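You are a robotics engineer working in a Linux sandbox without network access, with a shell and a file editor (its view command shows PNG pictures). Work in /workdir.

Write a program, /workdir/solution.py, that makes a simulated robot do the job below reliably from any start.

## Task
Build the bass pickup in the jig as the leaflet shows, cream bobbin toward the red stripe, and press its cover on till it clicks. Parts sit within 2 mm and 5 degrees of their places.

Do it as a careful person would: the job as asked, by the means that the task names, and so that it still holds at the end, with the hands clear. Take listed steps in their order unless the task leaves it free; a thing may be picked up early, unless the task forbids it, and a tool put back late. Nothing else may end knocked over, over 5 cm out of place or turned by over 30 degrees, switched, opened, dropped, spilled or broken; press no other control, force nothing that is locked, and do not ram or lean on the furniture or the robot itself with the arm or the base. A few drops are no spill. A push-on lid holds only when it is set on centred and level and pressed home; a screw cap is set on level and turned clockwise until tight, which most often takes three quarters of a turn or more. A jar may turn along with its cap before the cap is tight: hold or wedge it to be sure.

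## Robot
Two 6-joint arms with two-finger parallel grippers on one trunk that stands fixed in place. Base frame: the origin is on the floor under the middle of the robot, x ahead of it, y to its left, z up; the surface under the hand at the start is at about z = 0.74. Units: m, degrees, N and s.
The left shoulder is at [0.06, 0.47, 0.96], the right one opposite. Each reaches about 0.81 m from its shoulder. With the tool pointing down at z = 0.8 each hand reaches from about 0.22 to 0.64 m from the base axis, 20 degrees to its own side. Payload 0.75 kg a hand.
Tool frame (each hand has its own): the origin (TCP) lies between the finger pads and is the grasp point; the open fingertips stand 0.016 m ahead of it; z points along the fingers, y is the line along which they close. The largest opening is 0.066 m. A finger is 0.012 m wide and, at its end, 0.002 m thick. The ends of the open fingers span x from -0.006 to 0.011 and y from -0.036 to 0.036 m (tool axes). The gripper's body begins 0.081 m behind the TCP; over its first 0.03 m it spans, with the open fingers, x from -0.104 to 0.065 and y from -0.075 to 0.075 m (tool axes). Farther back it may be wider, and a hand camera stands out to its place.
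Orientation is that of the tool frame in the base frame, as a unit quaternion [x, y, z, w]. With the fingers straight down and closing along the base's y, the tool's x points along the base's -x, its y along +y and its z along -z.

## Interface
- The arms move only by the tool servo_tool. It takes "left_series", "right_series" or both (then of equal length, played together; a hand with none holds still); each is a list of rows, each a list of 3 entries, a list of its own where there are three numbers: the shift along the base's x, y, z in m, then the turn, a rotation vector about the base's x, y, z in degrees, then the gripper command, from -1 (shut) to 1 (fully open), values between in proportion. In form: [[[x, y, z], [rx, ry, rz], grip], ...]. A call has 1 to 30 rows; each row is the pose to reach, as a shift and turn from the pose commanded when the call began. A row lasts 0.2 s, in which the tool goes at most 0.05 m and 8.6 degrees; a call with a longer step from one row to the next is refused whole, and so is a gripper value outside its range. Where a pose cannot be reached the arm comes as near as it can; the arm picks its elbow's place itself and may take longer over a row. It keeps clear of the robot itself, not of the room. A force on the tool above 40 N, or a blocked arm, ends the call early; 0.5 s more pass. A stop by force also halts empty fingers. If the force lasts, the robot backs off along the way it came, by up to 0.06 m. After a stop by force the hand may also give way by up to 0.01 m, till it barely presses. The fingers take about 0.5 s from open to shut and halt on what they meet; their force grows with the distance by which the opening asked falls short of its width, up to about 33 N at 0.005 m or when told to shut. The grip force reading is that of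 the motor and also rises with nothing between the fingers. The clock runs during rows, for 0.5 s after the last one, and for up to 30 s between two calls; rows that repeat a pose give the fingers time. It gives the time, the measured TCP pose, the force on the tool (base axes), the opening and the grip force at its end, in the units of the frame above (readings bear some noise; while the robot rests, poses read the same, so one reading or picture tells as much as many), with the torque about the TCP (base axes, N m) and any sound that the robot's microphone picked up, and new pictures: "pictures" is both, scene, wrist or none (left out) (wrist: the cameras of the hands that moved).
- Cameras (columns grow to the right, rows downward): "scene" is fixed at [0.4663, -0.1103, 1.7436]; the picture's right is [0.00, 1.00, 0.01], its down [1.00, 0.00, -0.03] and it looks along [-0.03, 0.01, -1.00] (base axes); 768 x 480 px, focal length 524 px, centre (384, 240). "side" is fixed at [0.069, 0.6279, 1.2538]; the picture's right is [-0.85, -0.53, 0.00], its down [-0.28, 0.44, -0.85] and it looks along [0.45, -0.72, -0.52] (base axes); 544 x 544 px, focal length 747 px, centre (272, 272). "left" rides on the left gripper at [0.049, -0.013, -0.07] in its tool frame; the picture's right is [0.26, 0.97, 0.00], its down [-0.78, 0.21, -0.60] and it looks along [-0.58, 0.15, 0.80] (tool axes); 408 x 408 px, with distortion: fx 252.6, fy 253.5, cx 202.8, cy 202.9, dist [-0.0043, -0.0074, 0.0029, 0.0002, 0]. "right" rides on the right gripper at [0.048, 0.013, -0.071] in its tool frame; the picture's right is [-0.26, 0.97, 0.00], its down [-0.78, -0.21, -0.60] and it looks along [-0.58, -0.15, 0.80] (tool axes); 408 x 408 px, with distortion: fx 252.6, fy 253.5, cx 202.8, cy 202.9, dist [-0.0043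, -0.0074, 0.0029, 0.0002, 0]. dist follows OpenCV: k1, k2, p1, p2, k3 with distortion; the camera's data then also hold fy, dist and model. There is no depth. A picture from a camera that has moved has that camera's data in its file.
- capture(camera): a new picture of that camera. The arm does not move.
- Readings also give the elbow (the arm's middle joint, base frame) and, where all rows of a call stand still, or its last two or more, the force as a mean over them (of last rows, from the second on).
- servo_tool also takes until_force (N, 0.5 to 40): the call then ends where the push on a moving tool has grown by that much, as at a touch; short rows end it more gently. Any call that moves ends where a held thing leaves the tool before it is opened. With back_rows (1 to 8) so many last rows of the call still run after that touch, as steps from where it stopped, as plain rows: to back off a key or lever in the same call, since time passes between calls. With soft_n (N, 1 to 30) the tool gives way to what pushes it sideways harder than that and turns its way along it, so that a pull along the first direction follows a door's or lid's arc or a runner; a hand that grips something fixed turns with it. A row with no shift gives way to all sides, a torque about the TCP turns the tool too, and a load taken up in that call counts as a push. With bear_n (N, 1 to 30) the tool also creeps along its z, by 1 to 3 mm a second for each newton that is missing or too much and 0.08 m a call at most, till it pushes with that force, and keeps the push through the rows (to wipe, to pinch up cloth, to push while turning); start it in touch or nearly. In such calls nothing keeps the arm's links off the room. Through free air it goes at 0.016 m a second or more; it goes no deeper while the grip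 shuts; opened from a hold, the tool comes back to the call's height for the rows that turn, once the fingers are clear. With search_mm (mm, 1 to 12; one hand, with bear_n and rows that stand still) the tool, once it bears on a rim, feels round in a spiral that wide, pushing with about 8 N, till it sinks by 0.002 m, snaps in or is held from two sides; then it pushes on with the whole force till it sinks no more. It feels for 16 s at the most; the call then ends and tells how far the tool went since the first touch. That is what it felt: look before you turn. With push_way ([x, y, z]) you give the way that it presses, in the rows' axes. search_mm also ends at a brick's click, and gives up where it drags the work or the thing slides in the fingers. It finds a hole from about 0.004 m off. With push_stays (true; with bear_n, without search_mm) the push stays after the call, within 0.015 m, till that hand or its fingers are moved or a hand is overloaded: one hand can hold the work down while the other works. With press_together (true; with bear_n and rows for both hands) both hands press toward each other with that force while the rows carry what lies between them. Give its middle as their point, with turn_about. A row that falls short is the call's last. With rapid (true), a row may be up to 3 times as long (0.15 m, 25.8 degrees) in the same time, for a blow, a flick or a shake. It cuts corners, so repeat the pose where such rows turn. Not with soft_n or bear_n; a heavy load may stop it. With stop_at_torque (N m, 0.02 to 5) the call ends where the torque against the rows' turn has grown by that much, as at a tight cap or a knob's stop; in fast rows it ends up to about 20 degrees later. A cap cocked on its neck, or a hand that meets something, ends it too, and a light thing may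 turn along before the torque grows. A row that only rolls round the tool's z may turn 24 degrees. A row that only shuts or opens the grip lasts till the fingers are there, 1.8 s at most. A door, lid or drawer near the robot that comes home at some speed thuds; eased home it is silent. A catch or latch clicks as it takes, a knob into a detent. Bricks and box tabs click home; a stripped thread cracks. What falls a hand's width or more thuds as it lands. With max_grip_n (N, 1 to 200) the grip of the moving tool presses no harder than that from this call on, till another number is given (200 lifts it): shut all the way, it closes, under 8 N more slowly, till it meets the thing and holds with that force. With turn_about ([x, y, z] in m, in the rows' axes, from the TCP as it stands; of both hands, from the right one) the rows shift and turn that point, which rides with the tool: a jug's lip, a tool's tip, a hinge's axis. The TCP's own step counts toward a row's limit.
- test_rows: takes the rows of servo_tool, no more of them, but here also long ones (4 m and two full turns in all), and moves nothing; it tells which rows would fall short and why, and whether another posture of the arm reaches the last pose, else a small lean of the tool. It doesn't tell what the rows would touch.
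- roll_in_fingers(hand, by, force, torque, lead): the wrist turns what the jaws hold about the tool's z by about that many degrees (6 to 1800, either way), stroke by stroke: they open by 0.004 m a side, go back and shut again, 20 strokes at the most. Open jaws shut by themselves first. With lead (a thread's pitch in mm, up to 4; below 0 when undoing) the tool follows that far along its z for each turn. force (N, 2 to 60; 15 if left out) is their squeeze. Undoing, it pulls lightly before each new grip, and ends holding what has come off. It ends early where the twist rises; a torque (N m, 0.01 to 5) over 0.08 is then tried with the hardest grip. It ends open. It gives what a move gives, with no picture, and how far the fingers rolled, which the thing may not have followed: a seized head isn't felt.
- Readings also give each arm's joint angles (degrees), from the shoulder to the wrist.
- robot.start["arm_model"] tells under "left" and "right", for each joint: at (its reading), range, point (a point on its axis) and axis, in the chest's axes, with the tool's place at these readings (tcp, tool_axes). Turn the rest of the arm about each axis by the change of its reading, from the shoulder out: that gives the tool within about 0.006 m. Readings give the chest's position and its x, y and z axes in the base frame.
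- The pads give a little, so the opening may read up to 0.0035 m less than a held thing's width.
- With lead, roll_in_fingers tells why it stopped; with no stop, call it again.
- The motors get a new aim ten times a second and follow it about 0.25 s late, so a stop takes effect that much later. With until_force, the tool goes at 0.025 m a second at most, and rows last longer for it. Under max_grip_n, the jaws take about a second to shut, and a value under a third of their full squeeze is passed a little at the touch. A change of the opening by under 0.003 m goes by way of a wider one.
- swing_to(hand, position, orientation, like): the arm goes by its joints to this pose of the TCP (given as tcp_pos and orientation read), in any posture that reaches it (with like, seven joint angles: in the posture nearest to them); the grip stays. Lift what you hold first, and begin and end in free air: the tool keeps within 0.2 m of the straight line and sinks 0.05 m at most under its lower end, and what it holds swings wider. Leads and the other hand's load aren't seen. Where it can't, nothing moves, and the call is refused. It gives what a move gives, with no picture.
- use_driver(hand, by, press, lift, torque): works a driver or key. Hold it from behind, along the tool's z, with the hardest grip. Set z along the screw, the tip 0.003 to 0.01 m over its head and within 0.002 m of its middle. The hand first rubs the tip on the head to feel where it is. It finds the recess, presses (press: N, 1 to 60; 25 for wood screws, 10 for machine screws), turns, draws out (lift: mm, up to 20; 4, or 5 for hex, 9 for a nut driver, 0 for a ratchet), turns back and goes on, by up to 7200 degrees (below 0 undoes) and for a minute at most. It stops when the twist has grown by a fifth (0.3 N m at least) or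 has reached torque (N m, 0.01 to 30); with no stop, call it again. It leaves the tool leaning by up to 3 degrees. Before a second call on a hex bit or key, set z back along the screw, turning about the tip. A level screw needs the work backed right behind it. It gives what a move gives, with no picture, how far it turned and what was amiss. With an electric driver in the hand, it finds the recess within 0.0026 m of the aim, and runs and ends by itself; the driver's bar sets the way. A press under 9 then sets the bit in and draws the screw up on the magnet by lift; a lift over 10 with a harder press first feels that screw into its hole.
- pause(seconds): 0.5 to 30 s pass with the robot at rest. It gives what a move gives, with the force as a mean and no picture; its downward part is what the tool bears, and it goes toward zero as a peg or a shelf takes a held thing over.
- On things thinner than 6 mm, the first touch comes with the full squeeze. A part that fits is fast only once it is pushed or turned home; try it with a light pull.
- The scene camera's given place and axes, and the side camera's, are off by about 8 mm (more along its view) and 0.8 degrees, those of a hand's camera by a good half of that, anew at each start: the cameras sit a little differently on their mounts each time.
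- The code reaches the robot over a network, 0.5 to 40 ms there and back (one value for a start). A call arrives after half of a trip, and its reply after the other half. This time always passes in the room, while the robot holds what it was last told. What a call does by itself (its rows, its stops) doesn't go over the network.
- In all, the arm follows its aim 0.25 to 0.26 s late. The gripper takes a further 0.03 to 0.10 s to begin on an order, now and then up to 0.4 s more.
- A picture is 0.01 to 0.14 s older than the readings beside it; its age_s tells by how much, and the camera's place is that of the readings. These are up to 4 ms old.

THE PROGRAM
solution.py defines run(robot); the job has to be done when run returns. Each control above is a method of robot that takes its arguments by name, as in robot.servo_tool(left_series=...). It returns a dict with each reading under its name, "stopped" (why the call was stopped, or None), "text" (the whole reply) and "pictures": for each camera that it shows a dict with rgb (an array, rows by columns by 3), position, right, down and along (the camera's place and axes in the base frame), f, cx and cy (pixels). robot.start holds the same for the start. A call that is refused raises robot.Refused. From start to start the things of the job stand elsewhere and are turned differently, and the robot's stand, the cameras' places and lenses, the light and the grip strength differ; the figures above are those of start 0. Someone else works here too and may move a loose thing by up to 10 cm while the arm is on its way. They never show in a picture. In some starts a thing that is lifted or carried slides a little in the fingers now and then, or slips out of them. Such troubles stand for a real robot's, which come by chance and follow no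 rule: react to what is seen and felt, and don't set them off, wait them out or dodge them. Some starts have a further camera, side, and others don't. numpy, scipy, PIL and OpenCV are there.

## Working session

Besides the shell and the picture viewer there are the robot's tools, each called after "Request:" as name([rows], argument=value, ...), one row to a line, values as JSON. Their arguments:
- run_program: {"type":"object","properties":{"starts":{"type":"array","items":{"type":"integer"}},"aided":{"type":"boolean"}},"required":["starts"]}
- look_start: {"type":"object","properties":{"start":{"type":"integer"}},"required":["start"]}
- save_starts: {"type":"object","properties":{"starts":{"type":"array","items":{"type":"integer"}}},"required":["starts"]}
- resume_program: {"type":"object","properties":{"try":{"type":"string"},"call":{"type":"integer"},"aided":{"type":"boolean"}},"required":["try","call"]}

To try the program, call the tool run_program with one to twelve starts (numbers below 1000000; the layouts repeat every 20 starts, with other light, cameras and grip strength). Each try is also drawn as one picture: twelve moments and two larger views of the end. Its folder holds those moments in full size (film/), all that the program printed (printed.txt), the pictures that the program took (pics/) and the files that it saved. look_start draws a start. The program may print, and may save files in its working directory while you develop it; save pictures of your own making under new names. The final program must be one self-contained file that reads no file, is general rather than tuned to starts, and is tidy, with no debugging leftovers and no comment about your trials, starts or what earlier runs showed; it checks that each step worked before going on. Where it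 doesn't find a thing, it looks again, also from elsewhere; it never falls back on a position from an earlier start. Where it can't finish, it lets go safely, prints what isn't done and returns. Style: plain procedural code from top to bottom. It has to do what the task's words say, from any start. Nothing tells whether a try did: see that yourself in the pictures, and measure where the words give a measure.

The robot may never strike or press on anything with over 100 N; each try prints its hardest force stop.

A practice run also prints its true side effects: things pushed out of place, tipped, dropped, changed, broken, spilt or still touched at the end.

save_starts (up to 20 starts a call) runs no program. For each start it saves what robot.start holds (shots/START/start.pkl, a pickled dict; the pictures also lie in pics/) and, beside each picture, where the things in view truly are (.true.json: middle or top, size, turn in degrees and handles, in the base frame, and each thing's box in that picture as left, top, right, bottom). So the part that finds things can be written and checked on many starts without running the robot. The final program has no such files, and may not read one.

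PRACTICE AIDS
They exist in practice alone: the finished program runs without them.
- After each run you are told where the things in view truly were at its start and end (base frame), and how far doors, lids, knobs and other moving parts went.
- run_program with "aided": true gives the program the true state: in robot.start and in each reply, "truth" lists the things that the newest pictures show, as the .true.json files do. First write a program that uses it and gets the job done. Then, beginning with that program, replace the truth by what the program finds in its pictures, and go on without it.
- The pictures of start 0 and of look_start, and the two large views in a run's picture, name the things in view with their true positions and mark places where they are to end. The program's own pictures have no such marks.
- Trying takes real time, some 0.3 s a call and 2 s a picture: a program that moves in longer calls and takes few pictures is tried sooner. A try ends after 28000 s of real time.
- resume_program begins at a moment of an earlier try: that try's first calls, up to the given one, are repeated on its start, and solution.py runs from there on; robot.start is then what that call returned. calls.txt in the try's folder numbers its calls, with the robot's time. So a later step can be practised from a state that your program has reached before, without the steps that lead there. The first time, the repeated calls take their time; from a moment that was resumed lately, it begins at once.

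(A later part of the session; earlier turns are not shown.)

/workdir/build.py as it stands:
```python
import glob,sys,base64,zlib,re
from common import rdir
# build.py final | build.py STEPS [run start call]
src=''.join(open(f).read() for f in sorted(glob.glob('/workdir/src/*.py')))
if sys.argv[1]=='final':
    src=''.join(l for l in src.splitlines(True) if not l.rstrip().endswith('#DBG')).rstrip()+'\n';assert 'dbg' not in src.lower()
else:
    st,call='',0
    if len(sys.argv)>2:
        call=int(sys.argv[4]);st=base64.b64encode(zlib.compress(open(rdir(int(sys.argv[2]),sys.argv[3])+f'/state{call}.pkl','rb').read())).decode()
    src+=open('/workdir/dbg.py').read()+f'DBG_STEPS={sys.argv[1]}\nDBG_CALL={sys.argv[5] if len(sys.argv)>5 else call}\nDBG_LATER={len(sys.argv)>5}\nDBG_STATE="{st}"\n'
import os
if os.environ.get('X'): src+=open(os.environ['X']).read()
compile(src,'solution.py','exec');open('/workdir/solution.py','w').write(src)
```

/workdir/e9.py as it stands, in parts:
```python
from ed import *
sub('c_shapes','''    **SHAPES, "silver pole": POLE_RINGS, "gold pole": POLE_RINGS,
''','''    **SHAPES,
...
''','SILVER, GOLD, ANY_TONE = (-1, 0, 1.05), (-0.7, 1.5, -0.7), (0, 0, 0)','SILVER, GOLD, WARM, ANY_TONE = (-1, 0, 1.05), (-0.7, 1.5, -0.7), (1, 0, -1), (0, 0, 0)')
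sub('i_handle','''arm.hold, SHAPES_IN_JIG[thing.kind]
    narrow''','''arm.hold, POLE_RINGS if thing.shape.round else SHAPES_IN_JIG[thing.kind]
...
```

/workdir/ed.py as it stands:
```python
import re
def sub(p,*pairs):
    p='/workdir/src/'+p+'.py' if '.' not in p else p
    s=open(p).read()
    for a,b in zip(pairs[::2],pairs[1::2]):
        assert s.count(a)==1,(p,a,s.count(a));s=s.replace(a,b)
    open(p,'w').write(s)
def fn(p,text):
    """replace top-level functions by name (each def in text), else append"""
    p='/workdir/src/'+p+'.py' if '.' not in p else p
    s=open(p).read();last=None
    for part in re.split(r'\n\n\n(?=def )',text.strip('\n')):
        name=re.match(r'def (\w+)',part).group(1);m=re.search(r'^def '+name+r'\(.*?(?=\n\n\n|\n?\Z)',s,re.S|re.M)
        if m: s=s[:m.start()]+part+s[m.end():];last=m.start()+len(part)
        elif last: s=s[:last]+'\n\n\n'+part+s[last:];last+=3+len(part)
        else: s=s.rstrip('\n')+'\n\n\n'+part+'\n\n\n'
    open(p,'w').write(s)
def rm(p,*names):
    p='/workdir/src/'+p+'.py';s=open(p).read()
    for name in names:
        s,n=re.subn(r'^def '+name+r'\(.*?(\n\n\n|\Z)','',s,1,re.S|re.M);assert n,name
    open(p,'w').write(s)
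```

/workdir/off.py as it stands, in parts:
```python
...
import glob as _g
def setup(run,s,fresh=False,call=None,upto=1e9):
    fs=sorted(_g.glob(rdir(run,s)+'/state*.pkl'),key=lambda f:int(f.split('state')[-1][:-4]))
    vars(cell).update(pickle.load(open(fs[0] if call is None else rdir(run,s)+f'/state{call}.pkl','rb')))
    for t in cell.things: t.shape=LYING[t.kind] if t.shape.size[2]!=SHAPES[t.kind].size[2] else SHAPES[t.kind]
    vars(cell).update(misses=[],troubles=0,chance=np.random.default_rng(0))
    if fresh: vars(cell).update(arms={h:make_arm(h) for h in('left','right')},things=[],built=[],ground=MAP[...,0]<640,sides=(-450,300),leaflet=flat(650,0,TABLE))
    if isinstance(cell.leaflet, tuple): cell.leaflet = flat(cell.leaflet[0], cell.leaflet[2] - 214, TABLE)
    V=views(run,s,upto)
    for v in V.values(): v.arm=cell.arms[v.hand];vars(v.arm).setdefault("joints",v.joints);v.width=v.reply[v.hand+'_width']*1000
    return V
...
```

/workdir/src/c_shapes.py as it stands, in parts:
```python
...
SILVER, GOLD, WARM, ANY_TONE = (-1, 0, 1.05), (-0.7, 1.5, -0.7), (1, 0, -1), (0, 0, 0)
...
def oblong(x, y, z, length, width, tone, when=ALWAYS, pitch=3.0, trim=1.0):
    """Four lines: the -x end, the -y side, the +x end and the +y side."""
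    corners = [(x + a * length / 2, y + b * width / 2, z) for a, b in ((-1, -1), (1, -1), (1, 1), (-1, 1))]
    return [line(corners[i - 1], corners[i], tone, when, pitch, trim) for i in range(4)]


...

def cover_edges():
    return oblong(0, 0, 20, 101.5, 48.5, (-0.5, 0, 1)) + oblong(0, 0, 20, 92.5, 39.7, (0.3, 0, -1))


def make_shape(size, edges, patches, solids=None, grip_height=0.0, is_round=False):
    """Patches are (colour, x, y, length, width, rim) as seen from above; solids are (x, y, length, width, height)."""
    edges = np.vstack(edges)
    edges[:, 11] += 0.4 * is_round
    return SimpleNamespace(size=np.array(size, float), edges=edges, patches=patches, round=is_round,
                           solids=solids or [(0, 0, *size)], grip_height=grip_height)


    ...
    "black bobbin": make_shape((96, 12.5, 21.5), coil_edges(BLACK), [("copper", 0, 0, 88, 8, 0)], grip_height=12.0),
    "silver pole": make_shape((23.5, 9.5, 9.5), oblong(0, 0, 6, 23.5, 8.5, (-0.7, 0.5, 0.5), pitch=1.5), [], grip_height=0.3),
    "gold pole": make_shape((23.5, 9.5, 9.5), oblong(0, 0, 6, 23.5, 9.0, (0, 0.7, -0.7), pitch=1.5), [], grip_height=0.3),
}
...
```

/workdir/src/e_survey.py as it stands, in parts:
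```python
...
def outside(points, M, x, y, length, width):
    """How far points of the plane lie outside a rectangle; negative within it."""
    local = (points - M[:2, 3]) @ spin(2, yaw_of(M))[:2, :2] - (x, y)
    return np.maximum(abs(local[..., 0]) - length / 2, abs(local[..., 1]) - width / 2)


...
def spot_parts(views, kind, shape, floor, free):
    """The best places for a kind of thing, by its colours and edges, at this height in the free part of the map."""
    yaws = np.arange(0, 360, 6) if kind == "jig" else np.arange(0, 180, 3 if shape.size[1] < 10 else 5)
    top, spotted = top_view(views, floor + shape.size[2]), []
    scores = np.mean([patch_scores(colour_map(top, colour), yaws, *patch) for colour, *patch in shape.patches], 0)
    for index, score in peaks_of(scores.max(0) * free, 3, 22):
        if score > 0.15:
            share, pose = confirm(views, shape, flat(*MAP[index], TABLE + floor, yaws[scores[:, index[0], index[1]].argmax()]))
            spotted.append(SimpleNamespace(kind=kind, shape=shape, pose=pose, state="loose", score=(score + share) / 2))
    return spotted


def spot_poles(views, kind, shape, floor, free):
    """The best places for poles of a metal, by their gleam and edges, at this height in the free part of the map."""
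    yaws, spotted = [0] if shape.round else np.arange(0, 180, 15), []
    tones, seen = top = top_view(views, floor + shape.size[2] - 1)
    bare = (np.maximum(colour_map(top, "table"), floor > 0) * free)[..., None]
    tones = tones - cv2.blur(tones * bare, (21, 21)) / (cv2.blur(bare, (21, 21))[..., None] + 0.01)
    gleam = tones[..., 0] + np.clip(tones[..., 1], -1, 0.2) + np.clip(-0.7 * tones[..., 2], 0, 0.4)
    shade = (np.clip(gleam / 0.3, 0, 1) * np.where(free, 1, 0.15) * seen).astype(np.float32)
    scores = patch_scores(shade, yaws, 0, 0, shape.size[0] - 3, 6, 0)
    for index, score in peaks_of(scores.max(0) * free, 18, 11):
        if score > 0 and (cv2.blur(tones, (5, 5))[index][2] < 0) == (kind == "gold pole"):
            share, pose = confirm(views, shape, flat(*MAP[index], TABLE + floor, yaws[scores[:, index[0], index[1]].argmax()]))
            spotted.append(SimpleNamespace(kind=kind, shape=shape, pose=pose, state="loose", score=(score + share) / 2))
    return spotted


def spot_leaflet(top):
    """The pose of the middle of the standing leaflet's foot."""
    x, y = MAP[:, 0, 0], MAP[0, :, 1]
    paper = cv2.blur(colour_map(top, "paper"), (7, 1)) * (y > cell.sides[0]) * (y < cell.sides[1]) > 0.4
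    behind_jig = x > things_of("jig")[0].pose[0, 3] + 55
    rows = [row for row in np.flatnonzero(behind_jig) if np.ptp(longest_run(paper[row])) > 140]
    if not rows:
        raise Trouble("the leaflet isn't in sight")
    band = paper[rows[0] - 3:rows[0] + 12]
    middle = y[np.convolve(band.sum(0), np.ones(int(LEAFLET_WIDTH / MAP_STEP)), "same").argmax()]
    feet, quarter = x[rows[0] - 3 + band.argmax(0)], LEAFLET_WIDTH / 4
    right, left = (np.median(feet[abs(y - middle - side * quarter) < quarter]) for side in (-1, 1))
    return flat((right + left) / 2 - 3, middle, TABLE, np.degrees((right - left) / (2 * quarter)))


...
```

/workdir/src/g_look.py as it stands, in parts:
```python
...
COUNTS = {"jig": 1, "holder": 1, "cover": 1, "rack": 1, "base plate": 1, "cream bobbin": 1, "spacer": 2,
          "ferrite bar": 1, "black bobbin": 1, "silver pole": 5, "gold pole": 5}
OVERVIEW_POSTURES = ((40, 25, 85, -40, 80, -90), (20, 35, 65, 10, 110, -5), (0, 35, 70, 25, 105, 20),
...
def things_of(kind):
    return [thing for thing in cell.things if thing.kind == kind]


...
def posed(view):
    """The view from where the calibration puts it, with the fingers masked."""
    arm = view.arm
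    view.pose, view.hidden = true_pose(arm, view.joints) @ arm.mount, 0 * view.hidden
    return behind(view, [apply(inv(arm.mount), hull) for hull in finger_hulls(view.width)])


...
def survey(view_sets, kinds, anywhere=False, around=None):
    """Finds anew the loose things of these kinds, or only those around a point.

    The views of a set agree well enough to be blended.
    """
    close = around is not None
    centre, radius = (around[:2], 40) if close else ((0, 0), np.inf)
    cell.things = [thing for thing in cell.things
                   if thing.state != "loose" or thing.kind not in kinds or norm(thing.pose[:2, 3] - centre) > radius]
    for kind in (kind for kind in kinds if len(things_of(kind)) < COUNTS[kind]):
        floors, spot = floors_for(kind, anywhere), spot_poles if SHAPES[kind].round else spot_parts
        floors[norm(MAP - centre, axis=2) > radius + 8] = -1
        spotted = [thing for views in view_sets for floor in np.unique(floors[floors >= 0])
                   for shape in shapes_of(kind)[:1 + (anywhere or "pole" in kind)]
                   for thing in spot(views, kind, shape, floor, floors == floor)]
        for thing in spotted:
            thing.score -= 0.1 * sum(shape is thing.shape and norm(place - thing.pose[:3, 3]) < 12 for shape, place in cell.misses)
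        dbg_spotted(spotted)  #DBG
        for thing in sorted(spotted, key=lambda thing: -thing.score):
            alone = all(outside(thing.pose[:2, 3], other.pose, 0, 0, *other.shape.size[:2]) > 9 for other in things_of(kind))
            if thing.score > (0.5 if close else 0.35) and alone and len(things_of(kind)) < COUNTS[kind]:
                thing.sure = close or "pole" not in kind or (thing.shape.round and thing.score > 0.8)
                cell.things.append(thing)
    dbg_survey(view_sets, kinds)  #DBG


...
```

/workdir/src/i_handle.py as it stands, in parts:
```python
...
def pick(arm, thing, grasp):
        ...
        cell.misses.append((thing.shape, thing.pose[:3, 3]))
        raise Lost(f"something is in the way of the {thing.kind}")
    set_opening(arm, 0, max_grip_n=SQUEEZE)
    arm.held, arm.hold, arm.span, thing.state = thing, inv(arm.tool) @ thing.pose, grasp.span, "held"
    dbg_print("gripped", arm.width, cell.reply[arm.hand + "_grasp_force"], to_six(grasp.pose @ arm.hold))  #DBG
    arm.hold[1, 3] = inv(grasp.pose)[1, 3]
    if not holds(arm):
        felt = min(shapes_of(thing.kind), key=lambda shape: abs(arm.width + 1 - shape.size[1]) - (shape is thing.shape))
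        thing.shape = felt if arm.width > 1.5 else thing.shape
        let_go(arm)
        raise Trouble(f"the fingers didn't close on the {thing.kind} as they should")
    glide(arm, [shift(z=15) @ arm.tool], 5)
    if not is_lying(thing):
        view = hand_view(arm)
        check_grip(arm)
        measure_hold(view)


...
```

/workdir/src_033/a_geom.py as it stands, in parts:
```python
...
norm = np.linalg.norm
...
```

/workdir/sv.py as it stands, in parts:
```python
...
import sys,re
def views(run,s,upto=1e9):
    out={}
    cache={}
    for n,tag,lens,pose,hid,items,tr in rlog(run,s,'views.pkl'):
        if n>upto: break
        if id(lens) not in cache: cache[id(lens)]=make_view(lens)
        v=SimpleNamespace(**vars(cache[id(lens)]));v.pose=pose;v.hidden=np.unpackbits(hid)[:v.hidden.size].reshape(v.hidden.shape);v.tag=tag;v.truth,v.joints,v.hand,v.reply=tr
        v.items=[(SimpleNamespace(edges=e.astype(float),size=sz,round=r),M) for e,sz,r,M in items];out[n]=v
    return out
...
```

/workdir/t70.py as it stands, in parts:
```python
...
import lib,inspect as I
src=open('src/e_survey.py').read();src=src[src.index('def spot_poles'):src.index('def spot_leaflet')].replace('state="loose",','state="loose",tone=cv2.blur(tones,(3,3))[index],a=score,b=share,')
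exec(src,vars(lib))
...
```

```bash
cd /workdir && python - <<'E'
from ed import *
sub('c_shapes','''make_shape((23.5, 9.5, 9.5), oblong(0, 0, 6, 23.5, 8.5, (-0.7, 0.5, 0.5), pitch=1.5), [], grip_height=0.3)''','''make_shape((23.5, 9.5, 9.5), gleam_edges(5.45, (-0.7, 0.5, 0.5)), [], grip_height=0.3)''',
'''make_shape((23.5, 9.5, 9.5), oblong(0, 0, 6, 23.5, 9.0, (0, 0.7, -0.7), pitch=1.5), [], grip_height=0.3)''','''make_shape((23.5, 9.5, 9.5), gleam_edges(6.0, GOLD), [], grip_height=0.3)''',
'''def cover_edges():''','''def gleam_edges(width, tone):
    """The bright band along a lying pole, whose flanks mirror the table."""
    return oblong(0, 0, 6.4, 22.5, width, tone, pitch=1.5)[1::2] + oblong(0, 0, 9, 22.5, width, tone, pitch=1)[::2]


def cover_edges():''')
sub('g_look','''            alone = all(outside(thing.pose[:2, 3], other.pose, 0, 0, *other.shape.size[:2]) > 9 for other in things_of(kind))''',
'''            alone = all(outside(thing.pose[:2, 3], other.pose, 0, 0, *other.shape.size[:2]) > (9 if other.state == "loose" else 4)
                        for other in things_of(kind))''')
E
grep -n "survey 0/0" runs/041_start101/log.txt | awk '{print $1,$3}' | sed 's/.*\[//' | awk '{if($1!=p){printf "%s %s; ",$1,$2};p=$1}'; echo; grep -n "survey 0/0" runs/041_start115/log.txt | awk '{print $1,$3}' | sed 's/.*\[//' | awk '{if($1!=p){printf "%s %s; ",$1,$2};p=$1}'; echo;  grep -n "survey 0/0" runs/041_start112/log.txt | awk '{print $1,$3}' | sed 's/.*\[//' | awk '{if($1!=p){printf "%s %s; ",$1,$2};p=$1}'; ls runs/041_start101/state* runs/041_start115/state* runs/041_start112/state* | sed 's/.*start//; s/.pkl//; s/.state/:/' | tr '\n' ' '
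```

```text
42 #13; 86 #95; 302 #152; 395 #174; 582 #212; 683 #234; 695 #246; 781 #258; 818 #261; 828 #273; 866 #276; 876 #288; 913 #291; 923 #303; 962 #306; 972 #318; 1010 #321; 1020 #333; 1060 #336; 1070 #348; 1109 #351; 1119 #363; 1158 #366; 1168 #378; 1207 #381; 1217 #393; 1256 #396; 1265 #408; 1302 #410; 1312 #422; 
42 #13; 75 #75; 287 #129; 633 #171; 768 #193; 778 #205; 888 #217; 960 #222; 970 #234; 1046 #239; 1055 #251; 1132 #263; 1268 #277; 1546 #305; 1743 #341; 1875 #348; 1885 #360; 1957 #372; 2002 #376; 2011 #388; 2055 #392; 2066 #404; 2110 #408; 2119 #420; 2163 #424; 2175 #436; 2215 #439; 2225 #451; 2269 #455; 2279 #467; 2322 #471; 2334 #483; 2373 #486; 2383 #498; 2423 #501; 2435 #513; 2475 #516; 2485 #528; 2523 #531; 2533 #543; 
42 #13; 76 #81; 186 #113; 340 #143; 415 #157; 655 #203; 781 #225; 928 #246; 938 #258; 1019 #270; 1064 #274; 1076 #286; 1120 #290; 1132 #302; 1236 #315; 1438 #337; 1622 #375; 1707 #381; 1717 #393; 1760 #397; 1769 #409; 1812 #413; 1822 #425; 1893 #430; 1903 #442; 1946 #446; 1956 #458; 1999 #462; 2008 #474; 2070 #478; 2080 #490; 2135 #494; 2145 #506; 2183 #509; 2192 #521; 2232 #524; 2242 #536; 101:128 101:1313 101:173 101:223 101:257 101:302 101:336 101:395 101:435 101:474 101:509 101:582 101:625 101:695 101:729 101:86 112:1019 112:1076 112:1132 112:1152 112:1175 112:1236 112:1256 112:126 112:1313 112:1365 112:1438 112:1495 112:1545 112:1622 112:1647 112:1717 112:1769 112:1822 112:1848 112:186 112:1903 112:1956 112:200 112:2008 112:2080 112:2243 112:245 112:297 112:340 112:361 112:415 112:453 112:499 112:548 112:586 112:655 112:722 112:76 112:781 112:882 112:938 112:961 115:1055 115:107 115:1082 115:1132 115:1164 115:1204 115:1268 115:1377 115:151 115:1546 115:1633 115:1691 115:1743 115:1765 115:1788 115:1806 115:1885 115:189 115:1909 115:1957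 115:2011 115:2066 115:2119 115:2225 115:227 115:2279 115:2534 115:287 115:330 115:354 115:408 115:446 115:571 115:633 115:695 115:75 115:778 115:806 115:888 115:970 115:994 
```

```bash
cd /workdir && grep -c gleam_edges src/c_shapes.py && grep -n "alone =" -A1 src/g_look.py && python - <<'E'
import re
s=open('sv.py').read()
if 'frm' not in s:
    s=s.replace("def views(run,s,upto=1e9):","def views(run,s,upto=1e9,frm=0):").replace("        if n>upto: break\n","        if n>upto: break\n        if n<frm: continue\n")
    open('sv.py','w').write(s)
    s=open('off.py').read().replace("upto=1e9):","upto=1e9,frm=0):").replace("views(run,s,upto)","views(run,s,upto,frm)")
    open('off.py','w').write(s)
E
cat > t72.py <<'E'
from off import *
import lib
src=open('src/e_survey.py').read();src=src[src.index('def spot_poles'):src.index('def spot_leaflet')].replace('state="loose",','state="loose",a=score,b=share,')
exec(src,vars(lib))
def show(sp):
    sp=sorted(sp,key=lambda t:-t.score)
    f=lambda t:f"{'*' if norm(t.pose[:2,3]-P)<9 else ''}{'L' if not t.shape.round else 'o'}{t.pose[2,3]-740:.0f}({t.pose[0,3]:.0f},{t.pose[1,3]:.0f}){t.a:.2f}+{t.b:.2f}"
    print('   ',*[f(t) for i,t in enumerate(sp) if i<4 or norm(t.pose[:2,3]-P)<9])
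lib.dbg_spotted=show
for run,s,call,A,kind,P in ((41,101,1313,(261,276,291,306),'silver pole',(461,-55)),(41,115,2534,(376,392,408),'gold pole',(476,-21)),(41,112,2243,(413,430,446),'gold pole',(398,-5))):
  print(run,s,kind)
  for a in A:
    V=setup(run,s,call=call,upto=a+11,frm=a)
    survey([[posed(v) for v in V.values()]],[kind],anywhere=True)
    del V
E
time python t72.py
```

```text
3
109:            alone = all(outside(thing.pose[:2, 3], other.pose, 0, 0, *other.shape.size[:2]) > (9 if other.state == "loose" else 4)
110-                        for other in things_of(kind))
41 101 silver pole
    L-0(309,-167)0.54+0.65 L-0(405,-132)0.39+0.74 L-0(310,-139)0.55+0.57 L-0(309,-148)0.40+0.70 *L38(465,-54)0.51+0.35 *o38(464,-61)0.60+0.24 *L26(454,-54)0.03+0.29
    L-0(311,-137)0.56+0.74 o38(491,-33)0.31+0.91 L-0(310,-165)0.55+0.67 L-0(311,-149)0.45+0.70 *L38(465,-55)0.50+0.30 *L26(455,-57)0.03+0.18
    L-0(310,-149)0.45+0.70 L-0(310,-139)0.52+0.58 L-0(309,-168)0.50+0.56 L38(459,-18)0.58+0.45 *L38(464,-54)0.48+0.31 *o38(456,-58)0.15+0.37 *L26(452,-55)0.00+0.22
    L-0(311,-137)0.53+0.77 L-0(310,-166)0.48+0.74 L-0(374,-131)0.50+0.70 L-0(321,-129)0.36+0.77 *L38(464,-53)0.50+0.39 *o38(467,-59)0.55+0.11 *L26(452,-53)0.01+0.29
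41 115 gold pole
    *L38(474,-22)0.60+0.73 L38(467,49)0.76+0.43 L18(439,26)0.78+0.36 L18(440,-6)0.78+0.33 *o38(474,-23)0.36+0.25
    *L38(476,-21)0.59+0.76 L38(459,57)0.74+0.40 L38(468,48)0.67+0.46 L18(439,-6)0.79+0.33 *o38(472,-20)0.51+0.48 *L38(474,-13)0.29+0.33
    *L38(476,-21)0.50+0.81 L38(467,48)0.76+0.48 L38(459,57)0.74+0.38 L18(442,-4)0.77+0.33 *o38(474,-21)0.25+0.55
41 112 gold pole
    *L0(398,-4)0.92+0.84 L40(463,-84)0.85+0.32 o-0(404,13)0.75+0.39 o-0(394,-16)0.70+0.43 *o0(403,-5)0.45+0.30
    *L-0(397,-4)0.93+0.84 L40(465,-84)0.76+0.37 L18(445,-52)0.76+0.33 L18(446,-20)0.76+0.33 *o0(398,-12)0.71+0.21 *o-0(395,1)0.47+0.40
    *L0(398,-1)0.93+0.84 L40(464,-83)0.84+0.39 L40(462,10)0.78+0.42 L18(444,-52)0.77+0.33 *o-0(394,-0)0.51+0.38
real	1m23.334s
user	2m9.159s
sys	0m1.514s
```

```bash
cd /workdir && python - <<'E'
from ed import *
sub('i_handle','''        thing.shape = felt if arm.width > 1.5 else thing.shape
''','''        thing.shape, thing.sure = (felt, True) if arm.width > 1.5 else (thing.shape, False)
''')
E
python build.py 17 && rm -rf src_042 && cp -r src src_042 && df -h /workdir | tail -1
```

```text
/dev/vda        252G   12G   70G  15% /
```

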